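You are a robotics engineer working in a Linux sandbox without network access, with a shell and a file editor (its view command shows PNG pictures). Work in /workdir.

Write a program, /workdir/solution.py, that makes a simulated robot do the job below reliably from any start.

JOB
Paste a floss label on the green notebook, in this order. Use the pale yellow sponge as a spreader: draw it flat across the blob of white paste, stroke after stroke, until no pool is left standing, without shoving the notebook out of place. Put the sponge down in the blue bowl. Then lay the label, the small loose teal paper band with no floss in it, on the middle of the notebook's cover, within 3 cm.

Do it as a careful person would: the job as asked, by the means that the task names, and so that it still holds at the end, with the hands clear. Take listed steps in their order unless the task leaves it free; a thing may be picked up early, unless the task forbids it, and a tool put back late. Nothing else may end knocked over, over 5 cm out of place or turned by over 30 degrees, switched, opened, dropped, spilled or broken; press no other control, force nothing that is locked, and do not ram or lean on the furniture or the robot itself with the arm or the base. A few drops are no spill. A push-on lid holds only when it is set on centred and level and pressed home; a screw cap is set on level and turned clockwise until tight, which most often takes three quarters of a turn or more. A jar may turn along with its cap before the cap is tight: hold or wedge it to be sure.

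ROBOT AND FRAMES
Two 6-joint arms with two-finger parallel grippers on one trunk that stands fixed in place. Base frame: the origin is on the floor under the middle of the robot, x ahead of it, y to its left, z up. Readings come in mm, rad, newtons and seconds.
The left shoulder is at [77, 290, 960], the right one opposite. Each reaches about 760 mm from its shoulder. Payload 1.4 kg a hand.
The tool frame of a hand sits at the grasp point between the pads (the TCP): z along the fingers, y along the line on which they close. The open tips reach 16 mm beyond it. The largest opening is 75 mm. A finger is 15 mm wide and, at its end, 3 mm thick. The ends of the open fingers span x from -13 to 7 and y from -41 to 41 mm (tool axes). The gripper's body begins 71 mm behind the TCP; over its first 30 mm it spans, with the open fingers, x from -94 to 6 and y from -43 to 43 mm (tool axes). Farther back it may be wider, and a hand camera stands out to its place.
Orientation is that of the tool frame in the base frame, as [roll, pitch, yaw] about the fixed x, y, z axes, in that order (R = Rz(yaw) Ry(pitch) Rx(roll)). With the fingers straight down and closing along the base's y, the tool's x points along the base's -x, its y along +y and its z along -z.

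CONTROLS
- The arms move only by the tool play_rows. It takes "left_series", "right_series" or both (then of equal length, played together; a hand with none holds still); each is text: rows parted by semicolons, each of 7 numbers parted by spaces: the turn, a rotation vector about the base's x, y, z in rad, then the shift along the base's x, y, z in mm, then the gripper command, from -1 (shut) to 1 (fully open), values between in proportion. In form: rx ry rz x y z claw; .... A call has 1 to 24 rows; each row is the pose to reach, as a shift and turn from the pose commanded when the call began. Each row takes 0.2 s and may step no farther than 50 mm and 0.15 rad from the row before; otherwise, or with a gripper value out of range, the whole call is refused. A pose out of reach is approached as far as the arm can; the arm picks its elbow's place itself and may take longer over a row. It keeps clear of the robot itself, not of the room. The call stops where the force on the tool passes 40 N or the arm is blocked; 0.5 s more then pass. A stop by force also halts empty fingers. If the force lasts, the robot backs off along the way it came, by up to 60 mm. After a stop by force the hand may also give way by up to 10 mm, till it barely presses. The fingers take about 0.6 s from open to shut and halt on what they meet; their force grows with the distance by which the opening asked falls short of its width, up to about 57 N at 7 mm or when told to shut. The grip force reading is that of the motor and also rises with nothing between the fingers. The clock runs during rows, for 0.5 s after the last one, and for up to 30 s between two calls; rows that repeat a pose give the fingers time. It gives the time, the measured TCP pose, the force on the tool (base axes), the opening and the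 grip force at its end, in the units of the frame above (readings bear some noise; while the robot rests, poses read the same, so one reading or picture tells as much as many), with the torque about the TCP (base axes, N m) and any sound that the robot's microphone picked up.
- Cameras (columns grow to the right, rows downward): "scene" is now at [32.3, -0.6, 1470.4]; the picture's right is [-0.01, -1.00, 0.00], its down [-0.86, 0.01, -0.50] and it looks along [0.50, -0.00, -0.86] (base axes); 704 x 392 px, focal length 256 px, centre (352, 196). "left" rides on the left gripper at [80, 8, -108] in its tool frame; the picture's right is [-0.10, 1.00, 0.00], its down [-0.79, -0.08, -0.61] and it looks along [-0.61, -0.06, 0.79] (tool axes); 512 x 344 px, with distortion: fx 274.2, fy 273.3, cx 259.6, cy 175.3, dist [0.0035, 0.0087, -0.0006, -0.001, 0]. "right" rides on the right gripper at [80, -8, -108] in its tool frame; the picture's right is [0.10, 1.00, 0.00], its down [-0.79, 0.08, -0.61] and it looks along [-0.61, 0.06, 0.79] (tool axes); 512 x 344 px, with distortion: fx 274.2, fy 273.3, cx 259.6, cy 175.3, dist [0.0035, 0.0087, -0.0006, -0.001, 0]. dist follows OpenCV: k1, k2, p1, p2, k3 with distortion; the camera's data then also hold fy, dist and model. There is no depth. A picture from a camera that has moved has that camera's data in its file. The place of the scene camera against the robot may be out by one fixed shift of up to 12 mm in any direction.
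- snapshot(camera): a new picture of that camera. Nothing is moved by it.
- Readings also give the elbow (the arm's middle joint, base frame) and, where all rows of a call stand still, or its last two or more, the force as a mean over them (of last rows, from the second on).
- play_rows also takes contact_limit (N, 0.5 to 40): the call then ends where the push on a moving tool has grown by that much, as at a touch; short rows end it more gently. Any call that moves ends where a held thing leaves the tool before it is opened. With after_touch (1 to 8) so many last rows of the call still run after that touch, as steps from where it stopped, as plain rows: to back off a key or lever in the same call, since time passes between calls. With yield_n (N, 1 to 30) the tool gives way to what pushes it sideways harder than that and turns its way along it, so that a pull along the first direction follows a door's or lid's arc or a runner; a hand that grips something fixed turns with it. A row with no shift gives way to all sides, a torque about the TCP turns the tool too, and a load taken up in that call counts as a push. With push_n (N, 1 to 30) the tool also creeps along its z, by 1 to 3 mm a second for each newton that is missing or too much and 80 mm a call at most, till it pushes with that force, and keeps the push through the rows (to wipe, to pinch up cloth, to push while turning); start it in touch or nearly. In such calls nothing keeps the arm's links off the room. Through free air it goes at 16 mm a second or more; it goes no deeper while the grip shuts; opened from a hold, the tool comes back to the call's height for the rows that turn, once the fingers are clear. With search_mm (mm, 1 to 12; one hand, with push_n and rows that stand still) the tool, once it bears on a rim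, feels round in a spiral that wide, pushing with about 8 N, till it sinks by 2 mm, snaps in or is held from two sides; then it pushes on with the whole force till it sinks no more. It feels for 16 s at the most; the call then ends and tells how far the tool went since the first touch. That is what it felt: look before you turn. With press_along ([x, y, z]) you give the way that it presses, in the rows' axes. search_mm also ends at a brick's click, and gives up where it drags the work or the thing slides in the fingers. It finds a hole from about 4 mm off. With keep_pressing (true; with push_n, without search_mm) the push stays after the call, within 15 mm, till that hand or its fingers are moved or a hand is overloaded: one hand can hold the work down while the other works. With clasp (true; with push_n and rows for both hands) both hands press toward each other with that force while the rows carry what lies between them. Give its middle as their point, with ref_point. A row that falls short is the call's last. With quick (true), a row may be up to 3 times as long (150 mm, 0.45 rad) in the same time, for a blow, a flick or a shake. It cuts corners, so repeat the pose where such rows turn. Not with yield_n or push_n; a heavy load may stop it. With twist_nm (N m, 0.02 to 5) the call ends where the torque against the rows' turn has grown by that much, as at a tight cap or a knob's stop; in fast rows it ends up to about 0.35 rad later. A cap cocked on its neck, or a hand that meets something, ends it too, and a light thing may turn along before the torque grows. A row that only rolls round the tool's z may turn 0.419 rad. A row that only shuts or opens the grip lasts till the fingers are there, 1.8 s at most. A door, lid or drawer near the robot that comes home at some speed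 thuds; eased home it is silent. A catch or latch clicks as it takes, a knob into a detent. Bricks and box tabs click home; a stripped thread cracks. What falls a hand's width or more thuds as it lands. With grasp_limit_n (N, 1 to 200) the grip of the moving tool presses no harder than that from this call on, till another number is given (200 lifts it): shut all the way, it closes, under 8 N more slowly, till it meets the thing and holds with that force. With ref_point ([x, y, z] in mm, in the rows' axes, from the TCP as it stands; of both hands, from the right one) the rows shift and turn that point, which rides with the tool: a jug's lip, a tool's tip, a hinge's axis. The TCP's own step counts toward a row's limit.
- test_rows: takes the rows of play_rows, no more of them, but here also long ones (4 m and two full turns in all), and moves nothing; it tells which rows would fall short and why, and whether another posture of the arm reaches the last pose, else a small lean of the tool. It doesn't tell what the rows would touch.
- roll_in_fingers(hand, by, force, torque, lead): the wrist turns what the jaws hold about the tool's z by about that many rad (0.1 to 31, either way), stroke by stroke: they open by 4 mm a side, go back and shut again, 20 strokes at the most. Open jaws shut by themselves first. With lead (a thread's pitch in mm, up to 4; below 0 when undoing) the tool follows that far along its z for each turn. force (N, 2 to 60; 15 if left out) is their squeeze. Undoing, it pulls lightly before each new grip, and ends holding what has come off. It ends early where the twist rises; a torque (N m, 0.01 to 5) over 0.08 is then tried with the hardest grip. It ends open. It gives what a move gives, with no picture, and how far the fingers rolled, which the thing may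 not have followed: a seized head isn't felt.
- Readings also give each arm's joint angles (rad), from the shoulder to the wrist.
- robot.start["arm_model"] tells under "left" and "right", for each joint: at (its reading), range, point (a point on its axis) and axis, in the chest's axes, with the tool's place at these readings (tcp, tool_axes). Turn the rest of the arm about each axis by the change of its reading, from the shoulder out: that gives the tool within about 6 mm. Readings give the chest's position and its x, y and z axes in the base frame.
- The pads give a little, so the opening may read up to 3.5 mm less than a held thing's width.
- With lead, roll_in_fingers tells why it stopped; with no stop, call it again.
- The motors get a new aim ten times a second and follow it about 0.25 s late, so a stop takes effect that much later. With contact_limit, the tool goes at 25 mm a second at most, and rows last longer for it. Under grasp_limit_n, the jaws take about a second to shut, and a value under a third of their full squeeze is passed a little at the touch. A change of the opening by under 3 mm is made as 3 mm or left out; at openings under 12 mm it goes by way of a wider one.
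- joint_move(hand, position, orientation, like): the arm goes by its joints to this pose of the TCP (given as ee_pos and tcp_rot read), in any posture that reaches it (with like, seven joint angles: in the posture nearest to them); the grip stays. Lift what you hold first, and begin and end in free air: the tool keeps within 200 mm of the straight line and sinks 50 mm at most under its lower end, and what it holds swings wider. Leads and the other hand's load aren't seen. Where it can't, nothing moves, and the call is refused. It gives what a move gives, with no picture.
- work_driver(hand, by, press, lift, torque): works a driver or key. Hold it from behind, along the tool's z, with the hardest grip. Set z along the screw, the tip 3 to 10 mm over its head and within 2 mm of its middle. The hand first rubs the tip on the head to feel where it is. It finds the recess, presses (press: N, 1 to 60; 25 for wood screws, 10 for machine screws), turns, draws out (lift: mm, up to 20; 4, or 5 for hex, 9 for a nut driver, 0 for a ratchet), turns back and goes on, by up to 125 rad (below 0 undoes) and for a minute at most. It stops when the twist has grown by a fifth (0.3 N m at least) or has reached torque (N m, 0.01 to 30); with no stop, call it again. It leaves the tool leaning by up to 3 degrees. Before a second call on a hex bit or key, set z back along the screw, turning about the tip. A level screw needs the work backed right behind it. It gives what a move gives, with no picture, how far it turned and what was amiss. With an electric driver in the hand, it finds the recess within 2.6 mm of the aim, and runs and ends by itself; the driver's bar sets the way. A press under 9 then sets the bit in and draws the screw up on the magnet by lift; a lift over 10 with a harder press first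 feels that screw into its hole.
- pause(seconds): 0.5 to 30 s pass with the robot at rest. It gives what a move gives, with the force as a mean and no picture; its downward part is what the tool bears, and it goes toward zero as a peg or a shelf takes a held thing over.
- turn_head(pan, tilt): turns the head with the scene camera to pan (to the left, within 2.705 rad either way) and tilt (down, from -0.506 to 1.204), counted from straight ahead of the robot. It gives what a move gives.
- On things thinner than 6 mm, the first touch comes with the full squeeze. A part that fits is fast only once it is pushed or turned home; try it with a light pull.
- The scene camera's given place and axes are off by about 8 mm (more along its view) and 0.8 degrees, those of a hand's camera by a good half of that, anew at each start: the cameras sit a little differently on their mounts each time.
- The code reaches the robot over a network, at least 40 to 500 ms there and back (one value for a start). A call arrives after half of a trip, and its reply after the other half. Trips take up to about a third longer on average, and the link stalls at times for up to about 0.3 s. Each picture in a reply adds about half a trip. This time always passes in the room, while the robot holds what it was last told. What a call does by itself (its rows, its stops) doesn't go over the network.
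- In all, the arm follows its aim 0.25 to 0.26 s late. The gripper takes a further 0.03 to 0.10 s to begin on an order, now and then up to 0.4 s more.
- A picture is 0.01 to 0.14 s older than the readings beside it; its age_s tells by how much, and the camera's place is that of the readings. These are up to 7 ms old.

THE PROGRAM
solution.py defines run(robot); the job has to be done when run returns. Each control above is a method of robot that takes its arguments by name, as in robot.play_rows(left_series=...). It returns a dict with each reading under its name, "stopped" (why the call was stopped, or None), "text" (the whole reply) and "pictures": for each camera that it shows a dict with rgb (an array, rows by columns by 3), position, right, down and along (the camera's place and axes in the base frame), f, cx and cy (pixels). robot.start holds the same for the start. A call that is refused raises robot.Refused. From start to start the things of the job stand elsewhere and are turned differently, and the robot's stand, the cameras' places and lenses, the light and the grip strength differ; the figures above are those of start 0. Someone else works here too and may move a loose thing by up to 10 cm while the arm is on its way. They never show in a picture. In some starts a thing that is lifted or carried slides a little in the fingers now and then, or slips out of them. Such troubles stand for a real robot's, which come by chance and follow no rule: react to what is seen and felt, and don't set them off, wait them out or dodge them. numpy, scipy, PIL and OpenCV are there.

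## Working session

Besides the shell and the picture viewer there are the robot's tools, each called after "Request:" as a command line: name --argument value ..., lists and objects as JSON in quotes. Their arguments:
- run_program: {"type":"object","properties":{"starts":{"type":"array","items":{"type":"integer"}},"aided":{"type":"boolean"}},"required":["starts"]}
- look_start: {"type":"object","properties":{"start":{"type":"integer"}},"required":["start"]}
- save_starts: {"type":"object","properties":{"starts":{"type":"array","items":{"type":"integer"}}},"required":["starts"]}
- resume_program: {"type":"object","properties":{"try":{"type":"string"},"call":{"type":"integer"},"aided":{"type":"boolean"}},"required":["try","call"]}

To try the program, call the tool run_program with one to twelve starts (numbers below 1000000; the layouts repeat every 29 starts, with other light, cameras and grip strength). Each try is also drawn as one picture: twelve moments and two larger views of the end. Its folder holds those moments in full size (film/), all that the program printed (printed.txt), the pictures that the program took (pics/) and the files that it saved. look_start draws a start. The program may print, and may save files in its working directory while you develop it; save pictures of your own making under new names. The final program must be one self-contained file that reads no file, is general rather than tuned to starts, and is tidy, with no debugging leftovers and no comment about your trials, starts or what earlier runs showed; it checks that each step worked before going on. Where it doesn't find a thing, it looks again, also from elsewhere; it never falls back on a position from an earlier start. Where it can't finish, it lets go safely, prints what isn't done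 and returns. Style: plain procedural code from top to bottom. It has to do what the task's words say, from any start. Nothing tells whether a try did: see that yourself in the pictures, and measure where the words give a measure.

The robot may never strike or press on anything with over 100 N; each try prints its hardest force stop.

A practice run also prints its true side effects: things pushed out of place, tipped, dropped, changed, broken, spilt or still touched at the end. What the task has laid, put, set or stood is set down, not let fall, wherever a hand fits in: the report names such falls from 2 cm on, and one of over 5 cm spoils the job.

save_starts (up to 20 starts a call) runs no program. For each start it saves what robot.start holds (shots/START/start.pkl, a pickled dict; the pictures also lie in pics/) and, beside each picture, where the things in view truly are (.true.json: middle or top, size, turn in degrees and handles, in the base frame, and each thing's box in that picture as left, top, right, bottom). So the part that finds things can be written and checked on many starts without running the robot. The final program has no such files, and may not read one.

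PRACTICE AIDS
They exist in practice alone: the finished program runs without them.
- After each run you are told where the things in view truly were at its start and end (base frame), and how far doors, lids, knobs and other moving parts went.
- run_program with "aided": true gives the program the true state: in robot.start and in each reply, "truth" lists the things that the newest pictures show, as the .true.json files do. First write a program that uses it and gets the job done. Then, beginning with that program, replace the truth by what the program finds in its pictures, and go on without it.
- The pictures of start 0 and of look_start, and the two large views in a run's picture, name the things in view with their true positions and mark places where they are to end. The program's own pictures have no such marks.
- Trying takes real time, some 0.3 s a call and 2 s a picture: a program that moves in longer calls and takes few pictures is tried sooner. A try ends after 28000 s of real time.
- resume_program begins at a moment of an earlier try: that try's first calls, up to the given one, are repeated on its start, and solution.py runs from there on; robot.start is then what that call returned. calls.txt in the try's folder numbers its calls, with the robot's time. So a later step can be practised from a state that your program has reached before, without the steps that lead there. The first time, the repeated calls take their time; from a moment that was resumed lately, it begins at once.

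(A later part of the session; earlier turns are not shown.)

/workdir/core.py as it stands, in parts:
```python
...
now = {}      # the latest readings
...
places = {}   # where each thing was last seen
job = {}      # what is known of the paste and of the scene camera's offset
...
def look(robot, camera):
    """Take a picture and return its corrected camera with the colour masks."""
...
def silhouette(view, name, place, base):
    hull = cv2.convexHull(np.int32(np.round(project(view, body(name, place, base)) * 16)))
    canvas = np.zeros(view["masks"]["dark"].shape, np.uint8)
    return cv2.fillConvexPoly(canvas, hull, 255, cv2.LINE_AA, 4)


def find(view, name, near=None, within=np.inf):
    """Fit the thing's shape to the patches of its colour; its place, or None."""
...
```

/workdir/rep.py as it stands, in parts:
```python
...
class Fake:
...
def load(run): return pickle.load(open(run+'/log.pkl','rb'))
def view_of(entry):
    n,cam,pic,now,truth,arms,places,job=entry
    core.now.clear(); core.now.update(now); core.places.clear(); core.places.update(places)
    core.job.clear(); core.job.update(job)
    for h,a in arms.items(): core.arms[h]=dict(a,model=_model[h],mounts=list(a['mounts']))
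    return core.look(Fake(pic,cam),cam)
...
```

View /tmp/a.png

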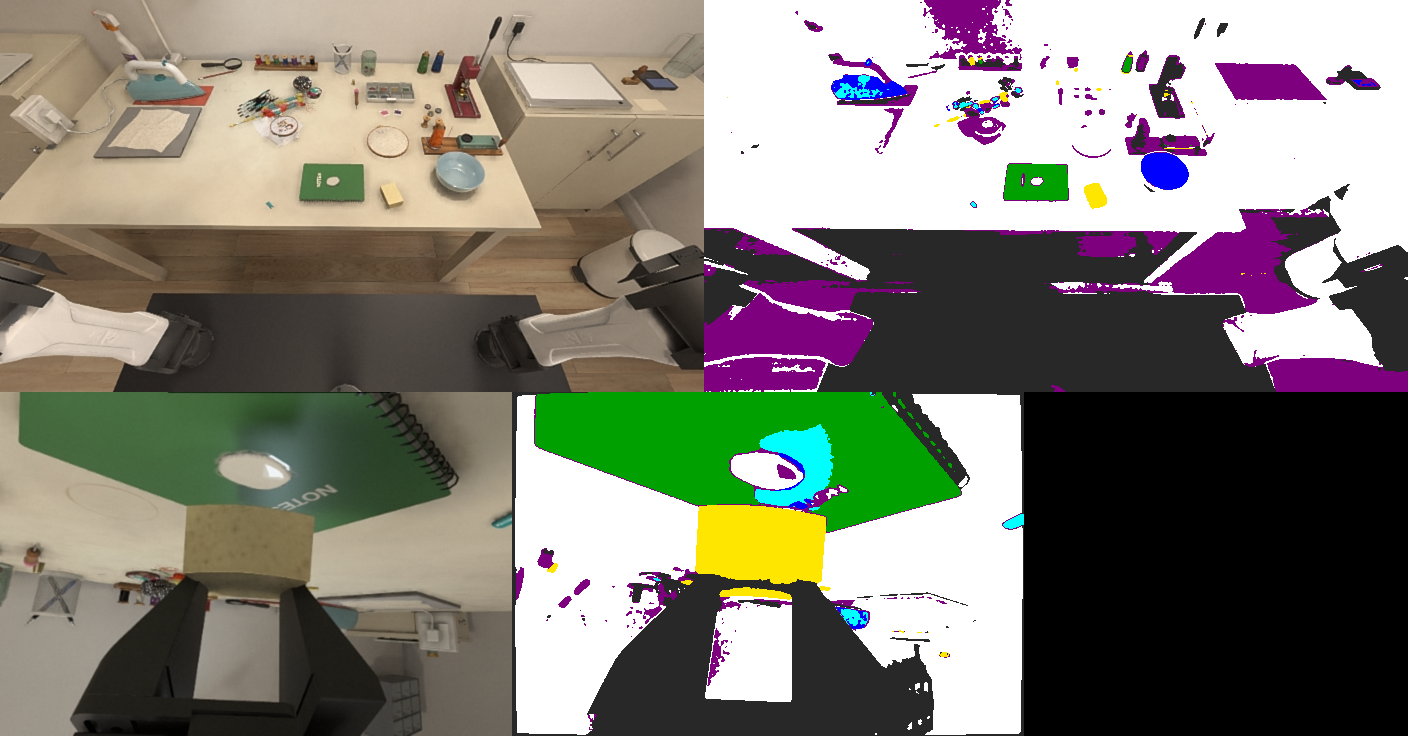

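```bash
cd /workdir; for r in 005 006 007 008; do echo $r; ls runs/${r}_start0/pics/*.png | xargs -n1 basename | tr '\n' ' '; echo; done; cat runs/008_start0/solution.py | tail -60; cat runs/008_start0/printed.txt | cut -c1-160 | tail -40
```

```text
005
000_left.png 000_right.png 000_scene.png 
006
000_left.png 000_right.png 000_scene.png 010_right.png 014_right.png 016_right.png 023_right.png 024_left.png 027_left.png 029_left.png 031_left.png 034_left.png 036_right.png 037_left.png 040_right.png 041_left.png 042_scene.png 
007
000_left.png 000_right.png 000_scene.png 014_right.png 027_right.png 037_right.png 046_right.png 056_right.png 066_right.png 076_right.png 086_right.png 096_right.png 
008
000_left.png 000_right.png 000_scene.png 003_left.png 017_right.png 027_right.png 036_right.png 045_right.png 053_right.png 063_right.png 
    dp=np.array(p)-p0; dr=Rot.from_matrix(R@R0.T).as_rotvec()
    n=max(1,int(np.ceil(max(np.linalg.norm(dp)/step,np.linalg.norm(dr)/0.13))))
    fr=[(i+1)/n for i in range(n)]+[1.]*hold
    r=note(robot.play_rows(**{h+'_series':txt([np.r_[dr*f,dp*f,GRIP[h]] for f in fr])},**kw),tag)
    CMD[h]=(np.array(p,float),R); r['cmd']=CMD[h]
    print(tag,h,'t',r['t'],r[h+'_ee_pos'],'lag',np.round(pose(h)[0]-p,1),np.round(Rot.from_matrix(pose(h)[1]@R.T).as_rotvec(),3),'F',r[h+'_wrist_force'],'T',r[h+'_ft_torque'],'gap',r[h+'_finger_gap'],r[h+'_gripper_force'],r['stopped'],[v for k,v in r.items() if 'reach' in k])
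    return r
def go(robot,h,p,R,**kw):
    m=S['arm_model'][h]; q=joints(h)
    qt,e=ik(m,np.array(p,float),R,q)
    if e>1: print('unreachable',e)
    p1,R1,_=fk(m,qt+PLAY*np.clip((qt-q)/0.004,-1,1))
    r=command(robot,h,p1,R1,**kw); print('   err',np.round(pose(h)[0]-p,1),np.round(Rot.from_matrix(pose(h)[1]@R.T).as_rotvec(),3))
    return r
def by(robot,h,d,**kw):
    return command(robot,h,CMD[h][0]+d,CMD[h][1],**kw)
def snap(robot,c,tag=''):
    r=robot.snapshot(camera=c); LOG.append((tag or 'snap',r)); return r
def wrap(a,per=np.pi): return (a+per/2)%per-per/2
SH={'left':np.array([60,300.]),'right':np.array([60,-300.])}
def az(h,p): d=np.array(p[:2])-SH[h]; return np.arctan2(d[1],d[0])
def truth(r): return {t['name']:t for t in r['truth'] if 'centre' in t}
def touch(robot,h,extra=4,step=4,tag='touch'):
    for i in range(20):
        by(robot,h,[0,0,-step],tag=tag)
        if pose(h)[0][2]-CMD[h][0][2]>9+extra: return
PLAN=[(1,105,40),(-1,105,40),(1,105,40),(-1,105,40),(1,105,40)]
def run(robot):
    begin(robot)
    T=truth(robot.start)
    nb=np.array(T['pattern notebook']['centre']);sp=np.array(T['dabbing sponge']['centre'])
    c=np.array(T['dabbing sponge']['corners']); e=[c[1]-c[0],c[2]-c[1]]; e=max(e,key=np.linalg.norm)
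    a=az('right',sp); yaw=a+wrap(np.arctan2(e[1],e[0])-a)
    L=np.radians(35);h='right'
    al=az('left',nb); ul=np.array([np.cos(al),np.sin(al),0])
    go(robot,'left',nb+[0,0,60]-ul*40,down(al,0.6),tag='graze')
    go(robot,'left',nb+[0,0,32]+ul*10,down(al,0.75),tag='graze'); snap(robot,'left')
    go(robot,'left',[300,400,950],down(0.3,0.25),tag='park')
    R=down(yaw,L)
    go(robot,h,sp+[0,0,80],R,tag='above')
    go(robot,h,sp+[0,0,12],R,tag='above2')
    touch(robot,h,extra=0)
    go(robot,h,pose(h)[0]+[0,0,8],R,tag='rise')
    r=by(robot,h,[0,0,0],grip=-1,hold=2,grasp_limit_n=6,tag='grip')
    z0=S['right_ee_pos'][2]
    by(robot,h,[0,0,50],tag='lift')
    a=az(h,nb); R=down(a,L); t=np.array([-np.sin(a),np.cos(a),0]); u=np.array([np.cos(a),np.sin(a),0])
    def look():
        p=nb-u*25; p[2]=z0+13+70
        go(robot,h,p,down(a,np.radians(33)),tag='look'); print(truth(snap(robot,h)).get('pattern notebook'))
    look()
    for k,(s,ln,st) in enumerate(PLAN):
        p=nb-t*50*s; p[2]=z0+13+20
        go(robot,h,p,R,tag='overnb')
        go(robot,h,p-[0,0,16],R,tag='overnb')
        touch(robot,h)
        r=by(robot,h,t*ln*s,step=st,tag='stroke')
        by(robot,h,[0,0,45],tag='lift')
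        look()
    dump()
   err [-0.7 -1.1 -1.6] [0.    0.006 0.002]
overnb right t 39.5 [510.6, 89.9, 800.8] lag [ 2.9  1.9 11.1] [ 0.018 -0.013  0.005] F [-1.8, -1.8, 1.8] T [0.02, 0.05, 0.04] gap 35.1 4.4 None []
   err [ 0.1 -0.5  0.5] [ 0.004 -0.003  0.002]
touch right t 40.9 [511.3, 90.6, 799.8] lag [ 3.6  2.6 14.1] [ 0.019 -0.014  0.005] F [-1.4, -1.6, 2.2] T [0.01, 0.04, 0.08] gap 35.1 4.4 None []
stroke right t 42.6 [572.6, 8.9, 797.4] lag [ 3.   5.7 11.7] [ 0.03  -0.019  0.006] F [-4.1, -2.5, 2.1] T [0.03, -0.02, -0.06] gap 35.1 4.4 None []
lift right t 44.3 [562.9, 1.9, 814.6] lag [ -6.7  -1.3 -16.1] [-0.007  0.034  0.005] F [-1.0, -0.3, -2.3] T [0.06, 0.05, -0.01] gap 35.1 4.8 None []
look right t 45.9 [516.9, 36.6, 863.9] lag [ 0.1  2.5 -5.9] [0.    0.004 0.007] F [5.0, 4.1, 0.0] T [0.03, -0.05, 0.02] gap 35.1 4.3 None []
   err [-2.9  1.3 -2.4] [-0.005  0.005  0.003]
{'name': 'pattern notebook', 'centre': [540.0, 50.0, 766.0], 'size': [155.0, 210.0, 13.0], 'yaw': 0.0, 'tilt': 0, 'foot_top_z': [760.0, 773.0]}
overnb right t 48.2 [568.0, 9.0, 814.8] lag [-3.9 -0.9  2.3] [-0.009  0.004 -0.002] F [-4.5, -2.6, 0.0] T [-0.05, 0.04, -0.04] gap 35.1 3.7 None []
   err [-1.5 -0.6 -1.5] [-0.005  0.001  0.002]
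overnb right t 49.5 [568.4, 10.2, 800.1] lag [ 2.2  2.3 10.4] [ 0.004 -0.015  0.003] F [0.6, 0.2, 1.2] T [-0.06, 0.02, -0.03] gap 35.1 4.3 None []
   err [-1.1  0.6 -0.2] [-0.001  0.002  0.002]
touch right t 50.9 [569.1, 11.0, 798.7] lag [ 2.9  3.1 13. ] [ 0.006 -0.019  0.004] F [0.5, 0.9, 2.9] T [-0.08, 0.03, 0.0] gap 35.1 4.5 None []
stroke right t 52.6 [511.3, 95.3, 799.9] lag [ 7.   2.5 14.2] [ 0.014 -0.033  0.001] F [-3.7, -4.1, 1.7] T [0.04, -0.05, 0.02] gap 35.1 4.6 None []
lift right t 54.1 [502.9, 86.9, 813.5] lag [ -1.4  -5.9 -17.2] [-0.027  0.015  0.002] F [0.8, -0.4, -2.3] T [-0.05, -0.07, 0.0] gap 35.1 3.9 None []
look right t 55.6 [520.5, 32.2, 865.7] lag [ 2.7 -0.5 -4.1] [ 0.001 -0.002 -0.008] F [4.8, 3.8, -0.5] T [0.04, -0.08, -0.05] gap 35.1 3.7 None []
   err [ 0.7 -3.1 -0.6] [ 0.001  0.003 -0.004]
{'name': 'pattern notebook', 'centre': [540.0, 50.0, 766.0], 'size': [155.0, 210.0, 13.0], 'yaw': 0.0, 'tilt': 0, 'foot_top_z': [760.0, 773.0]}
overnb right t 57.9 [509.7, 89.7, 814.8] lag [-2.1 -3.1  2.3] [-0.003  0.008  0.005] F [-4.1, -3.5, 1.8] T [-0.04, 0.1, 0.12] gap 35.1 3.7 None []
   err [-0.8 -0.7 -1.5] [-0.003  0.003  0.001]
overnb right t 59.2 [511.3, 88.5, 801.6] lag [ 3.1  1.  11.9] [ 0.017 -0.014  0.003] F [1.2, 0.1, 1.5] T [-0.05, 0.01, -0.01] gap 35.1 4.4 None []
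   err [ 0.8 -1.9  1.3] [ 0.004 -0.003 -0.001]
touch right t 60.6 [511.3, 89.2, 799.2] lag [ 3.1  1.7 13.5] [ 0.017 -0.016  0.003] F [-7.4, -5.4, 2.4] T [-0.01, 0.02, 0.02] gap 35.1 4.1 None []
stroke right t 62.3 [573.8, 8.3, 797.6] lag [ 3.8  5.6 11.9] [ 0.027 -0.02   0.002] F [-5.4, -2.6, 0.7] T [0.0, -0.03, -0.03] gap 35.1 5.1 None []
lift right t 63.8 [564.9, 2.2, 817.2] lag [ -5.1  -0.5 -13.5] [-0.002  0.028  0.004] F [-6.3, -2.9, -1.3] T [0.11, -0.01, -0.01] gap 35.1 4.2 None []
look right t 65.4 [517.2, 35.6, 863.7] lag [ 0.4  1.5 -6.1] [0.    0.007 0.009] F [5.9, 5.0, -0.6] T [0.08, -0.05, 0.05] gap 35.1 3.9 None []
   err [-2.6  0.3 -2.6] [-0.004  0.008  0.005]
{'name': 'pattern notebook', 'centre': [540.0, 50.0, 766.0], 'size': [155.0, 210.0, 13.0], 'yaw': 0.0, 'tilt': 0, 'foot_top_z': [760.0, 773.0]}
overnb right t 67.6 [568.5, 9.8, 814.9] lag [-3.4 -0.1  2.4] [-0.01   0.005 -0.007] F [-8.0, -5.3, 0.5] T [-0.06, 0.01, -0.02] gap 35.1 3.9 None []
   err [-1.   0.2 -1.4] [-0.005  0.002 -0.003]
overnb right t 68.9 [567.7, 11.0, 799.2] lag [0.9 4.1 9.5] [ 0.007 -0.02  -0.005] F [-2.5, -0.1, 1.3] T [-0.04, 0.05, -0.09] gap 35.1 4.3 None []
   err [-1.8  1.4 -1.1] [ 0.001 -0.004 -0.001]
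touch right t 70.2 [568.3, 11.2, 798.1] lag [ 1.5  4.3 12.4] [ 0.01  -0.024 -0.003] F [1.0, 1.5, 2.3] T [-0.07, 0.03, -0.06] gap 35.1 4.2 None []
touch right t 71.5 [569.0, 10.8, 797.1] lag [ 2.2  3.9 15.4] [ 0.011 -0.024 -0.003] F [-3.4, -1.2, 3.4] T [-0.07, 0.09, -0.05] gap 35.1 4.5 None []
stroke right t 73.2 [512.5, 92.9, 798.6] lag [ 7.6  1.1 16.9] [ 0.015 -0.043 -0.004] F [-4.0, -4.7, 3.3] T [0.02, -0.04, 0.03] gap 35.1 4.3 None []
lift right t 74.7 [503.1, 83.8, 809.0] lag [ -1.8  -8.  -17.7] [-0.035  0.018 -0.003] F [0.7, -0.7, -2.7] T [-0.08, -0.07, 0.0] gap 35.1 4.1 None []
look right t 76.2 [519.7, 34.3, 864.2] lag [ 1.9  1.6 -5.6] [ 0.001 -0.001 -0.007] F [6.0, 4.6, -0.4] T [0.04, -0.1, -0.05] gap 35.1 3.2 None []
   err [-0.1 -1.  -2.1] [ 0.001  0.004 -0.003]
{'name': 'pattern notebook', 'centre': [540.0, 50.0, 766.0], 'size': [155.0, 210.0, 13.0], 'yaw': 0.0, 'tilt': 0, 'foot_top_z': [760.0, 773.0]}
```

```bash
cd /workdir; python3 - <<'EOF'
from PIL import Image
import glob
ims=[]
for r in ('007','008'):
    fs=[f for f in sorted(glob.glob(f'runs/{r}_start0/pics/*_right.png')) if '000_' not in f]
    ims.append([Image.open(f).convert('RGB').crop((130,0,400,140)).resize((540,280),Image.LANCZOS) for f in fs])
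allv=ims[0]+ims[1]
W=Image.new('RGB',(540*3,280*5))
for k,i in enumerate(allv): W.paste(i,((k%3)*540,(k//3)*280))
W.save('/tmp/a.png')
EOF
grep -n "PLAN" runs/007_start0/solution.py | head -3
```

```text
(no output)
```

View /tmp/a.png

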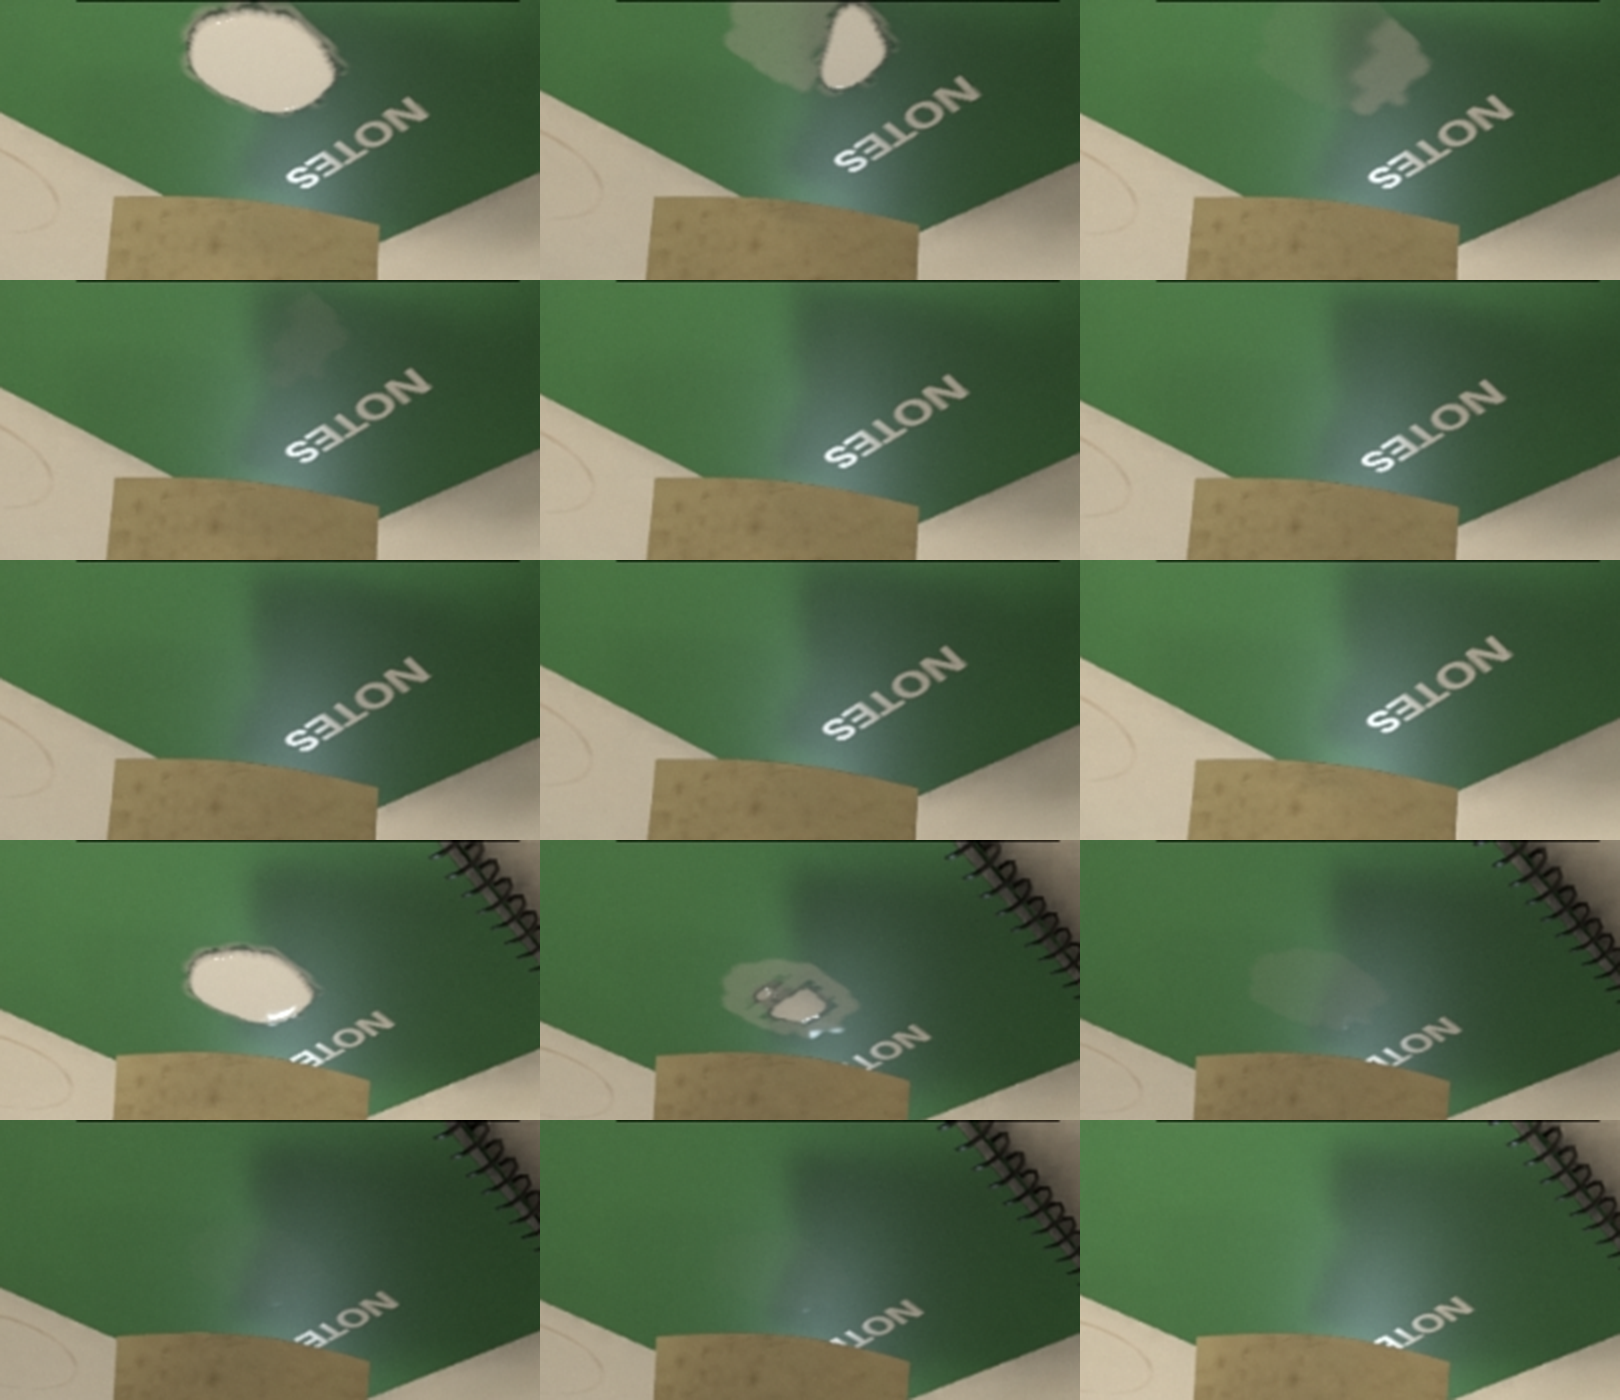

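```bash
cd /workdir; cat > scn.py <<'EOF'
import pickle, numpy as np, json, core, rep, time, sys
N={'dabbing sponge':'sponge','empty skein band':'label','pattern notebook':'notebook','water bowl':'bowl'}
for s in range(20):
    S=pickle.load(open(f'shots/{s}/start.pkl','rb'))
    core.now.clear(); core.now.update(S); core.places.clear(); core.job.update(offset=np.zeros(2))
    import glob
    tf=glob.glob(f'shots/{s}/pics/*scene*.true.json')[0]
    T=json.load(open(tf)); T=T if isinstance(T,list) else T.get('things',T)
    T={N[t['name']]:t for t in T if t['name'] in N and 'centre' in t}
    v=core.look(rep.Fake(S['pictures']['scene'],'scene'),'scene')
    out=[]
    t0=time.time()
    for n in ('notebook','bowl','sponge','label'):
        p=core.find(v,n)
        if p is not None: core.places[n]=p
        out.append('%s %s'%(n[:4], 'NONE' if p is None else (np.round(p[:2]-T[n]['centre'][:2]) if n in T else ('?',np.round(p[:2]))))+('' if n in T else '(hid)'))
    print(s,' | '.join(out),'%.2fs'%(time.time()-t0))
EOF
python3 scn.py; python3 - <<'EOF'
import rep, core, numpy as np, cv2
L=rep.load('runs/009_start0')
v=rep.view_of(L[0])
m=v['masks']['label'][195:215,260:280]; print(m.astype(int))
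print(L[0][4].get('label'))
p=np.r_[L[0][4]['label']['centre'][:2],0]
print(core.silhouette(v,'label',p,760).sum()/255)
EOF
```

```text
0 note [ 6. 18.] | bowl [-0. 15.] | spon [ 3. 14.] | labe ('?', array([462., 274.]))(hid) 0.23s
1 note [-1. -6.] | bowl [1. 6.] | spon [2. 2.] | labe NONE 0.23s
2 note [28. 16.] | bowl [26.  6.] | spon [23. 11.] | labe [27. 26.] 0.23s
3 note [ 4. -7.] | bowl [  6. -21.] | spon [  6. -12.] | labe [ 203. -963.] 0.33s
4 note [17. -1.] | bowl [ 11. -11.] | spon [11. -5.] | labe [22.  0.] 0.24s
5 note [  8. -11.] | bowl [ 14. -23.] | spon [ 11. -16.] | labe [11. -9.] 0.23s
6 note [-8. -7.] | bowl [-12. -10.] | spon [ -9. -10.] | labe [-4. -7.] 0.24s
7 note [22. 20.] | bowl [25.  5.] | spon [21. 15.] | labe [23. 28.] 0.25s
8 note [30.  7.] | bowl [ 17. -14.] | spon [25.  0.] | labe [34. 33.] 0.22s
9 note [5. 8.] | bowl [18.  2.] | spon [7. 1.] | labe NONE 0.23s
10 note [-3. 23.] | bowl [-6. 18.] | spon [-7. 18.] | labe NONE 0.20s
11 note [14. 12.] | bowl [10. 13.] | spon [11. 12.] | labe [15. 12.] 0.26s
12 note [-11.  -3.] | bowl [-16.  -3.] | spon [-13.  -5.] | labe NONE 0.23s
13 note [ 1. -1.] | bowl [  3. -10.] | spon [ 2. -5.] | labe [-0.  4.] 0.24s
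14 note [  9. -13.] | bowl [ 11. -24.] | spon [  8. -17.] | labe NONE 0.20s
15 note [-11.  -2.] | bowl [-15.  -2.] | spon [-14.  -4.] | labe [-1.  4.] 0.24s
16 note [5. 5.] | bowl [4. 1.] | spon [4. 1.] | labe NONE 0.25s
17 note [14. -9.] | bowl [ 13. -25.] | spon [  9. -12.] | labe [11. -2.] 0.24s
18 note [  0. -11.] | bowl [  4. -22.] | spon [ -1. -17.] | labe NONE 0.23s
19 note [16. -5.] | bowl [15. -6.] | spon [16. -8.] | labe NONE 0.19s
[[0 0 0 0 0 0 0 0 0 0 0 0 0 0 0 0 0 0 0 0]
 [0 0 0 0 0 0 0 0 0 0 0 0 0 0 0 0 0 0 0 0]
 [0 0 0 0 0 0 0 0 0 0 0 0 0 0 0 0 0 0 0 0]
 [0 0 0 0 0 0 0 0 0 0 0 0 0 0 0 0 0 0 0 0]
 [0 0 0 0 0 0 0 0 0 0 0 0 0 0 0 0 0 0 0 0]
 [0 0 0 0 0 0 0 0 0 0 0 0 0 0 0 0 0 0 0 0]
 [0 0 0 0 0 0 0 0 0 0 0 0 0 0 0 0 0 0 0 0]
 [0 0 0 0 0 0 0 0 1 1 0 0 0 0 0 0 0 0 0 0]
 [0 0 0 0 0 0 0 1 1 1 1 0 0 0 0 0 0 0 0 0]
 [0 0 0 0 0 0 0 1 1 1 1 1 0 0 0 0 0 0 0 0]
 [0 0 0 0 0 0 0 0 1 1 1 1 0 0 0 0 0 0 0 0]
 [0 0 0 0 0 0 0 0 0 1 1 1 0 0 0 0 0 0 0 0]
 [0 0 0 0 0 0 0 0 0 0 0 0 0 0 0 0 0 0 0 0]
 [0 0 0 0 0 0 0 0 0 0 0 0 0 0 0 0 0 0 0 0]
 [0 0 0 0 0 0 0 0 0 0 0 0 0 0 0 0 0 0 0 0]
 [0 0 0 0 0 0 0 0 0 0 0 0 0 0 0 0 0 0 0 0]
 [0 0 0 0 0 0 0 0 0 0 0 0 0 0 0 0 0 0 0 0]
 [0 0 0 0 0 0 0 0 0 0 0 0 0 0 0 0 0 0 0 0]
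 [0 0 0 0 0 0 0 0 0 0 0 0 0 0 0 0 0 0 0 0]
 [0 0 0 0 0 0 0 0 0 0 0 0 0 0 0 0 0 0 0 0]]
{'name': 'empty skein band', 'centre': [451.0, 246.0, 763.0], 'size': [29.0, 20.0, 6.0], 'yaw': 25.0, 'tilt': 0, 'foot_top_z': [760.0, 766.0]}
51.78431372549019
```

```bash
cd /workdir; python3 - <<'EOF'
from PIL import Image
W=Image.new('RGB',(4*480,5*300))
for s in range(20):
    im=Image.open(f'shots/{s}/pics/000_scene.png').convert('RGB')
    w,h=im.size
    im=im.crop((w//2-200,30,w//2+200,280)).resize((480,300),Image.LANCZOS)
    W.paste(im,((s%4)*480,(s//4)*300))
W.save('/tmp/a.png')
EOF
```

```text
(no output)
```

View /tmp/a.png

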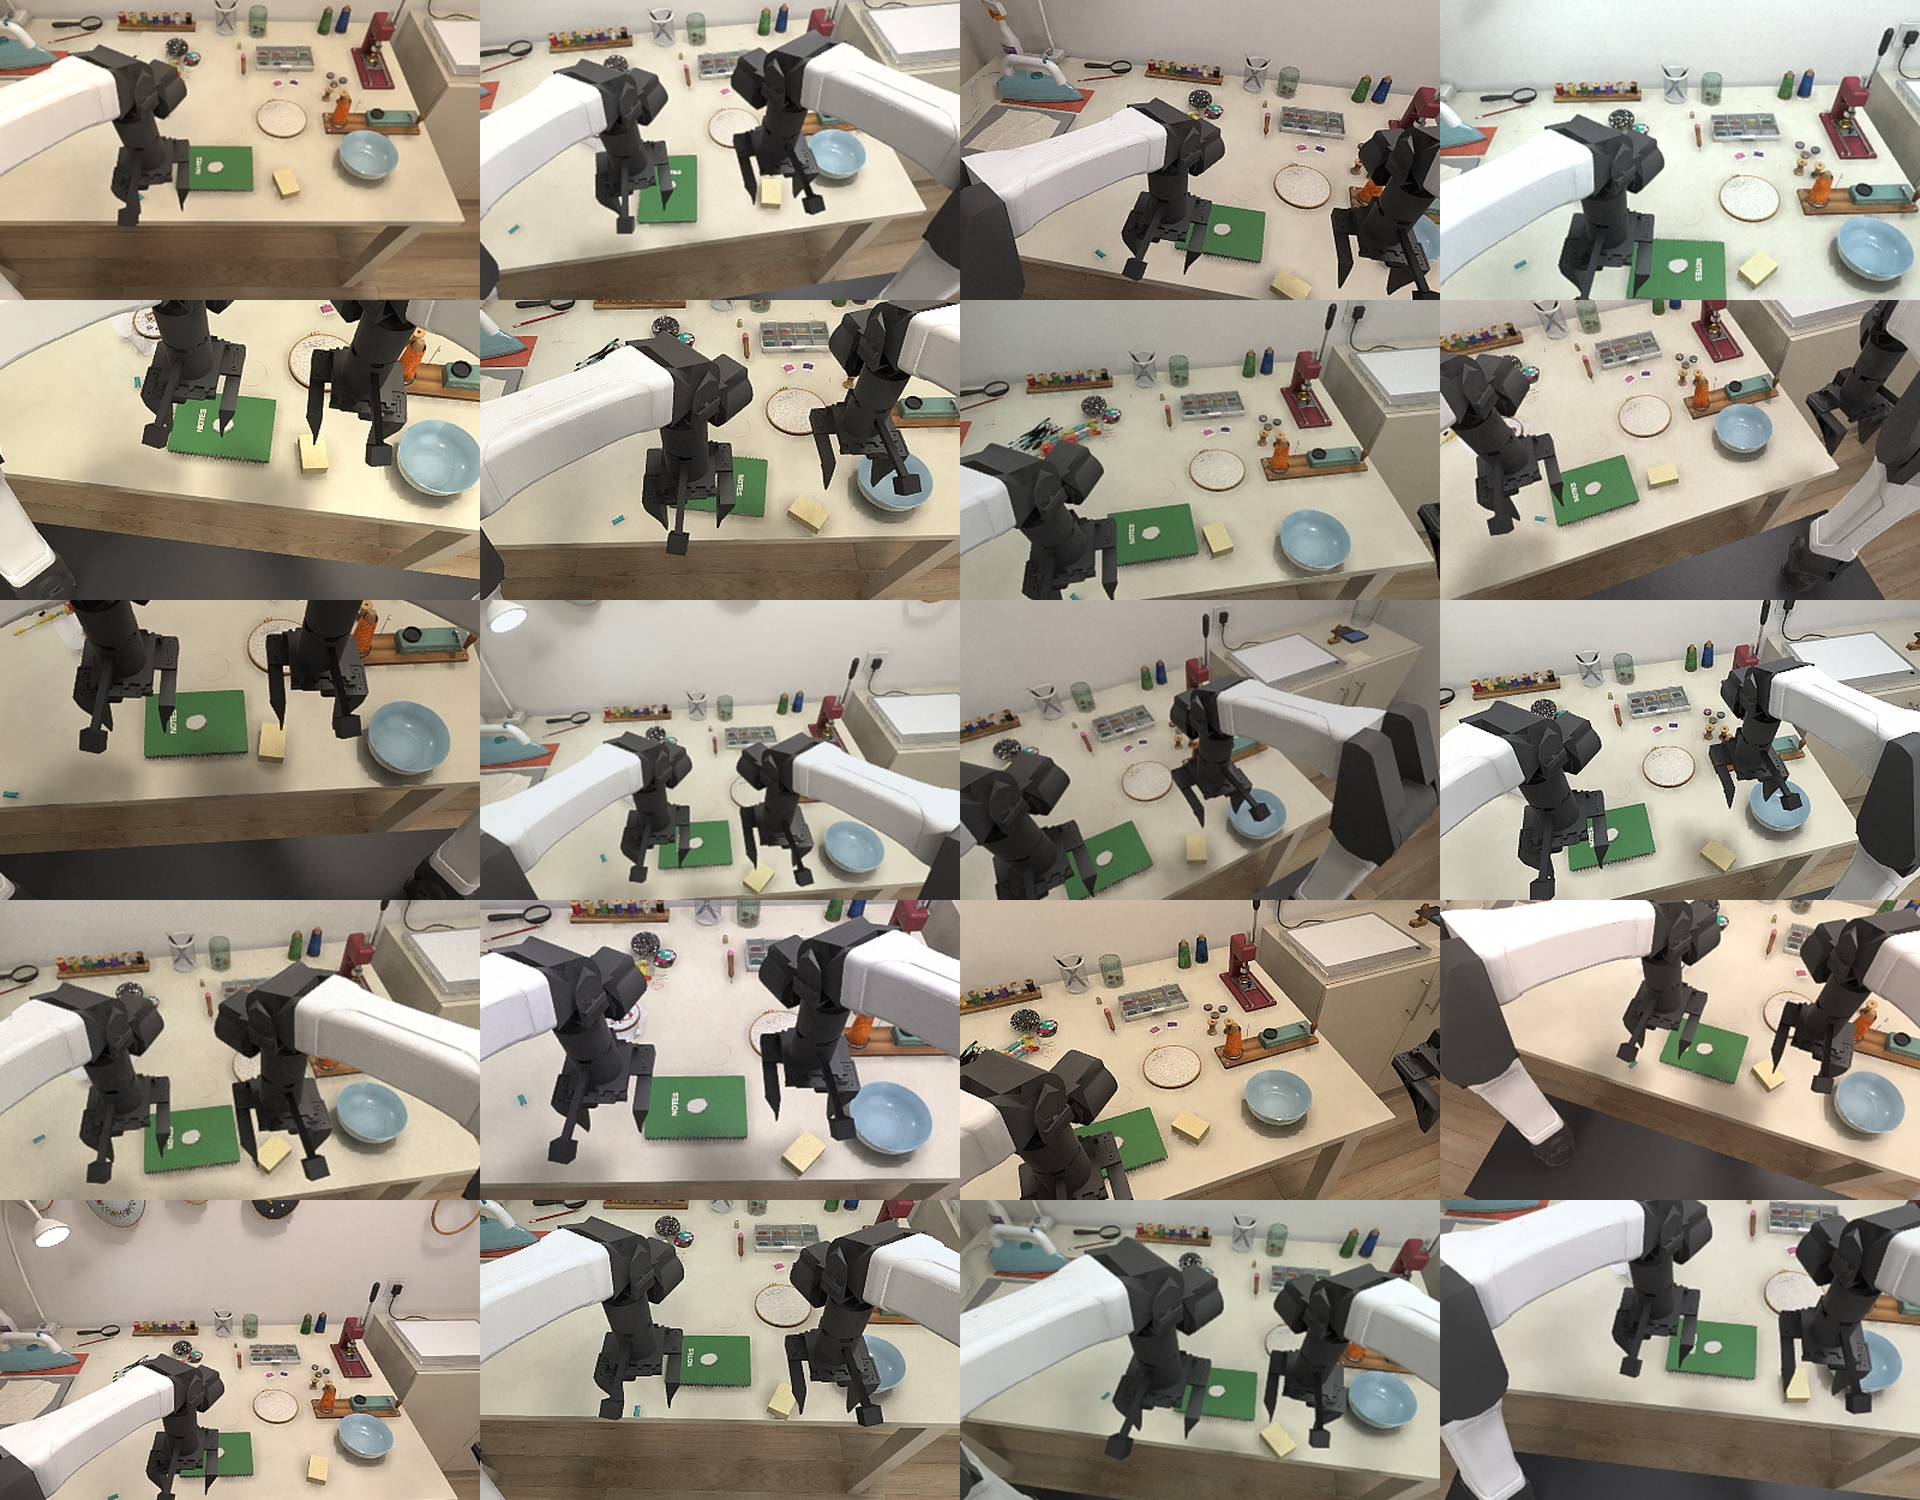

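```bash
cd /workdir; python3 - <<'EOF'
from PIL import Image
import json,glob
im=Image.open('runs/009_start0/pics/005_scene.png').convert('RGB').crop((220,70,340,220)).resize((840,1050),Image.LANCZOS)
im.save('/tmp/a.png')
for s in (0,6,14):
  for f in glob.glob(f'shots/{s}/pics/*.true.json'):
    T=json.load(open(f)); T=T if isinstance(T,list) else T.get('things',T)
    print(s,f[-20:],[(t['name'],t.get('centre')) for t in T if 'skein' in t['name'] or 'band' in t['name']])
EOF
```

```text
0 /000_scene.true.json []
0 /000_right.true.json []
0 s/000_left.true.json []
6 /000_scene.true.json [('empty skein band', [400.0, 214.0, 763.0])]
6 /000_right.true.json [('empty skein band', [400.0, 214.0, 763.0])]
6 s/000_left.true.json [('empty skein band', [400.0, 214.0, 763.0])]
14 /000_scene.true.json [('empty skein band', [583.0, 138.0, 763.0])]
14 /000_right.true.json [('empty skein band', [583.0, 138.0, 763.0])]
14 s/000_left.true.json [('empty skein band', [583.0, 138.0, 763.0])]
```

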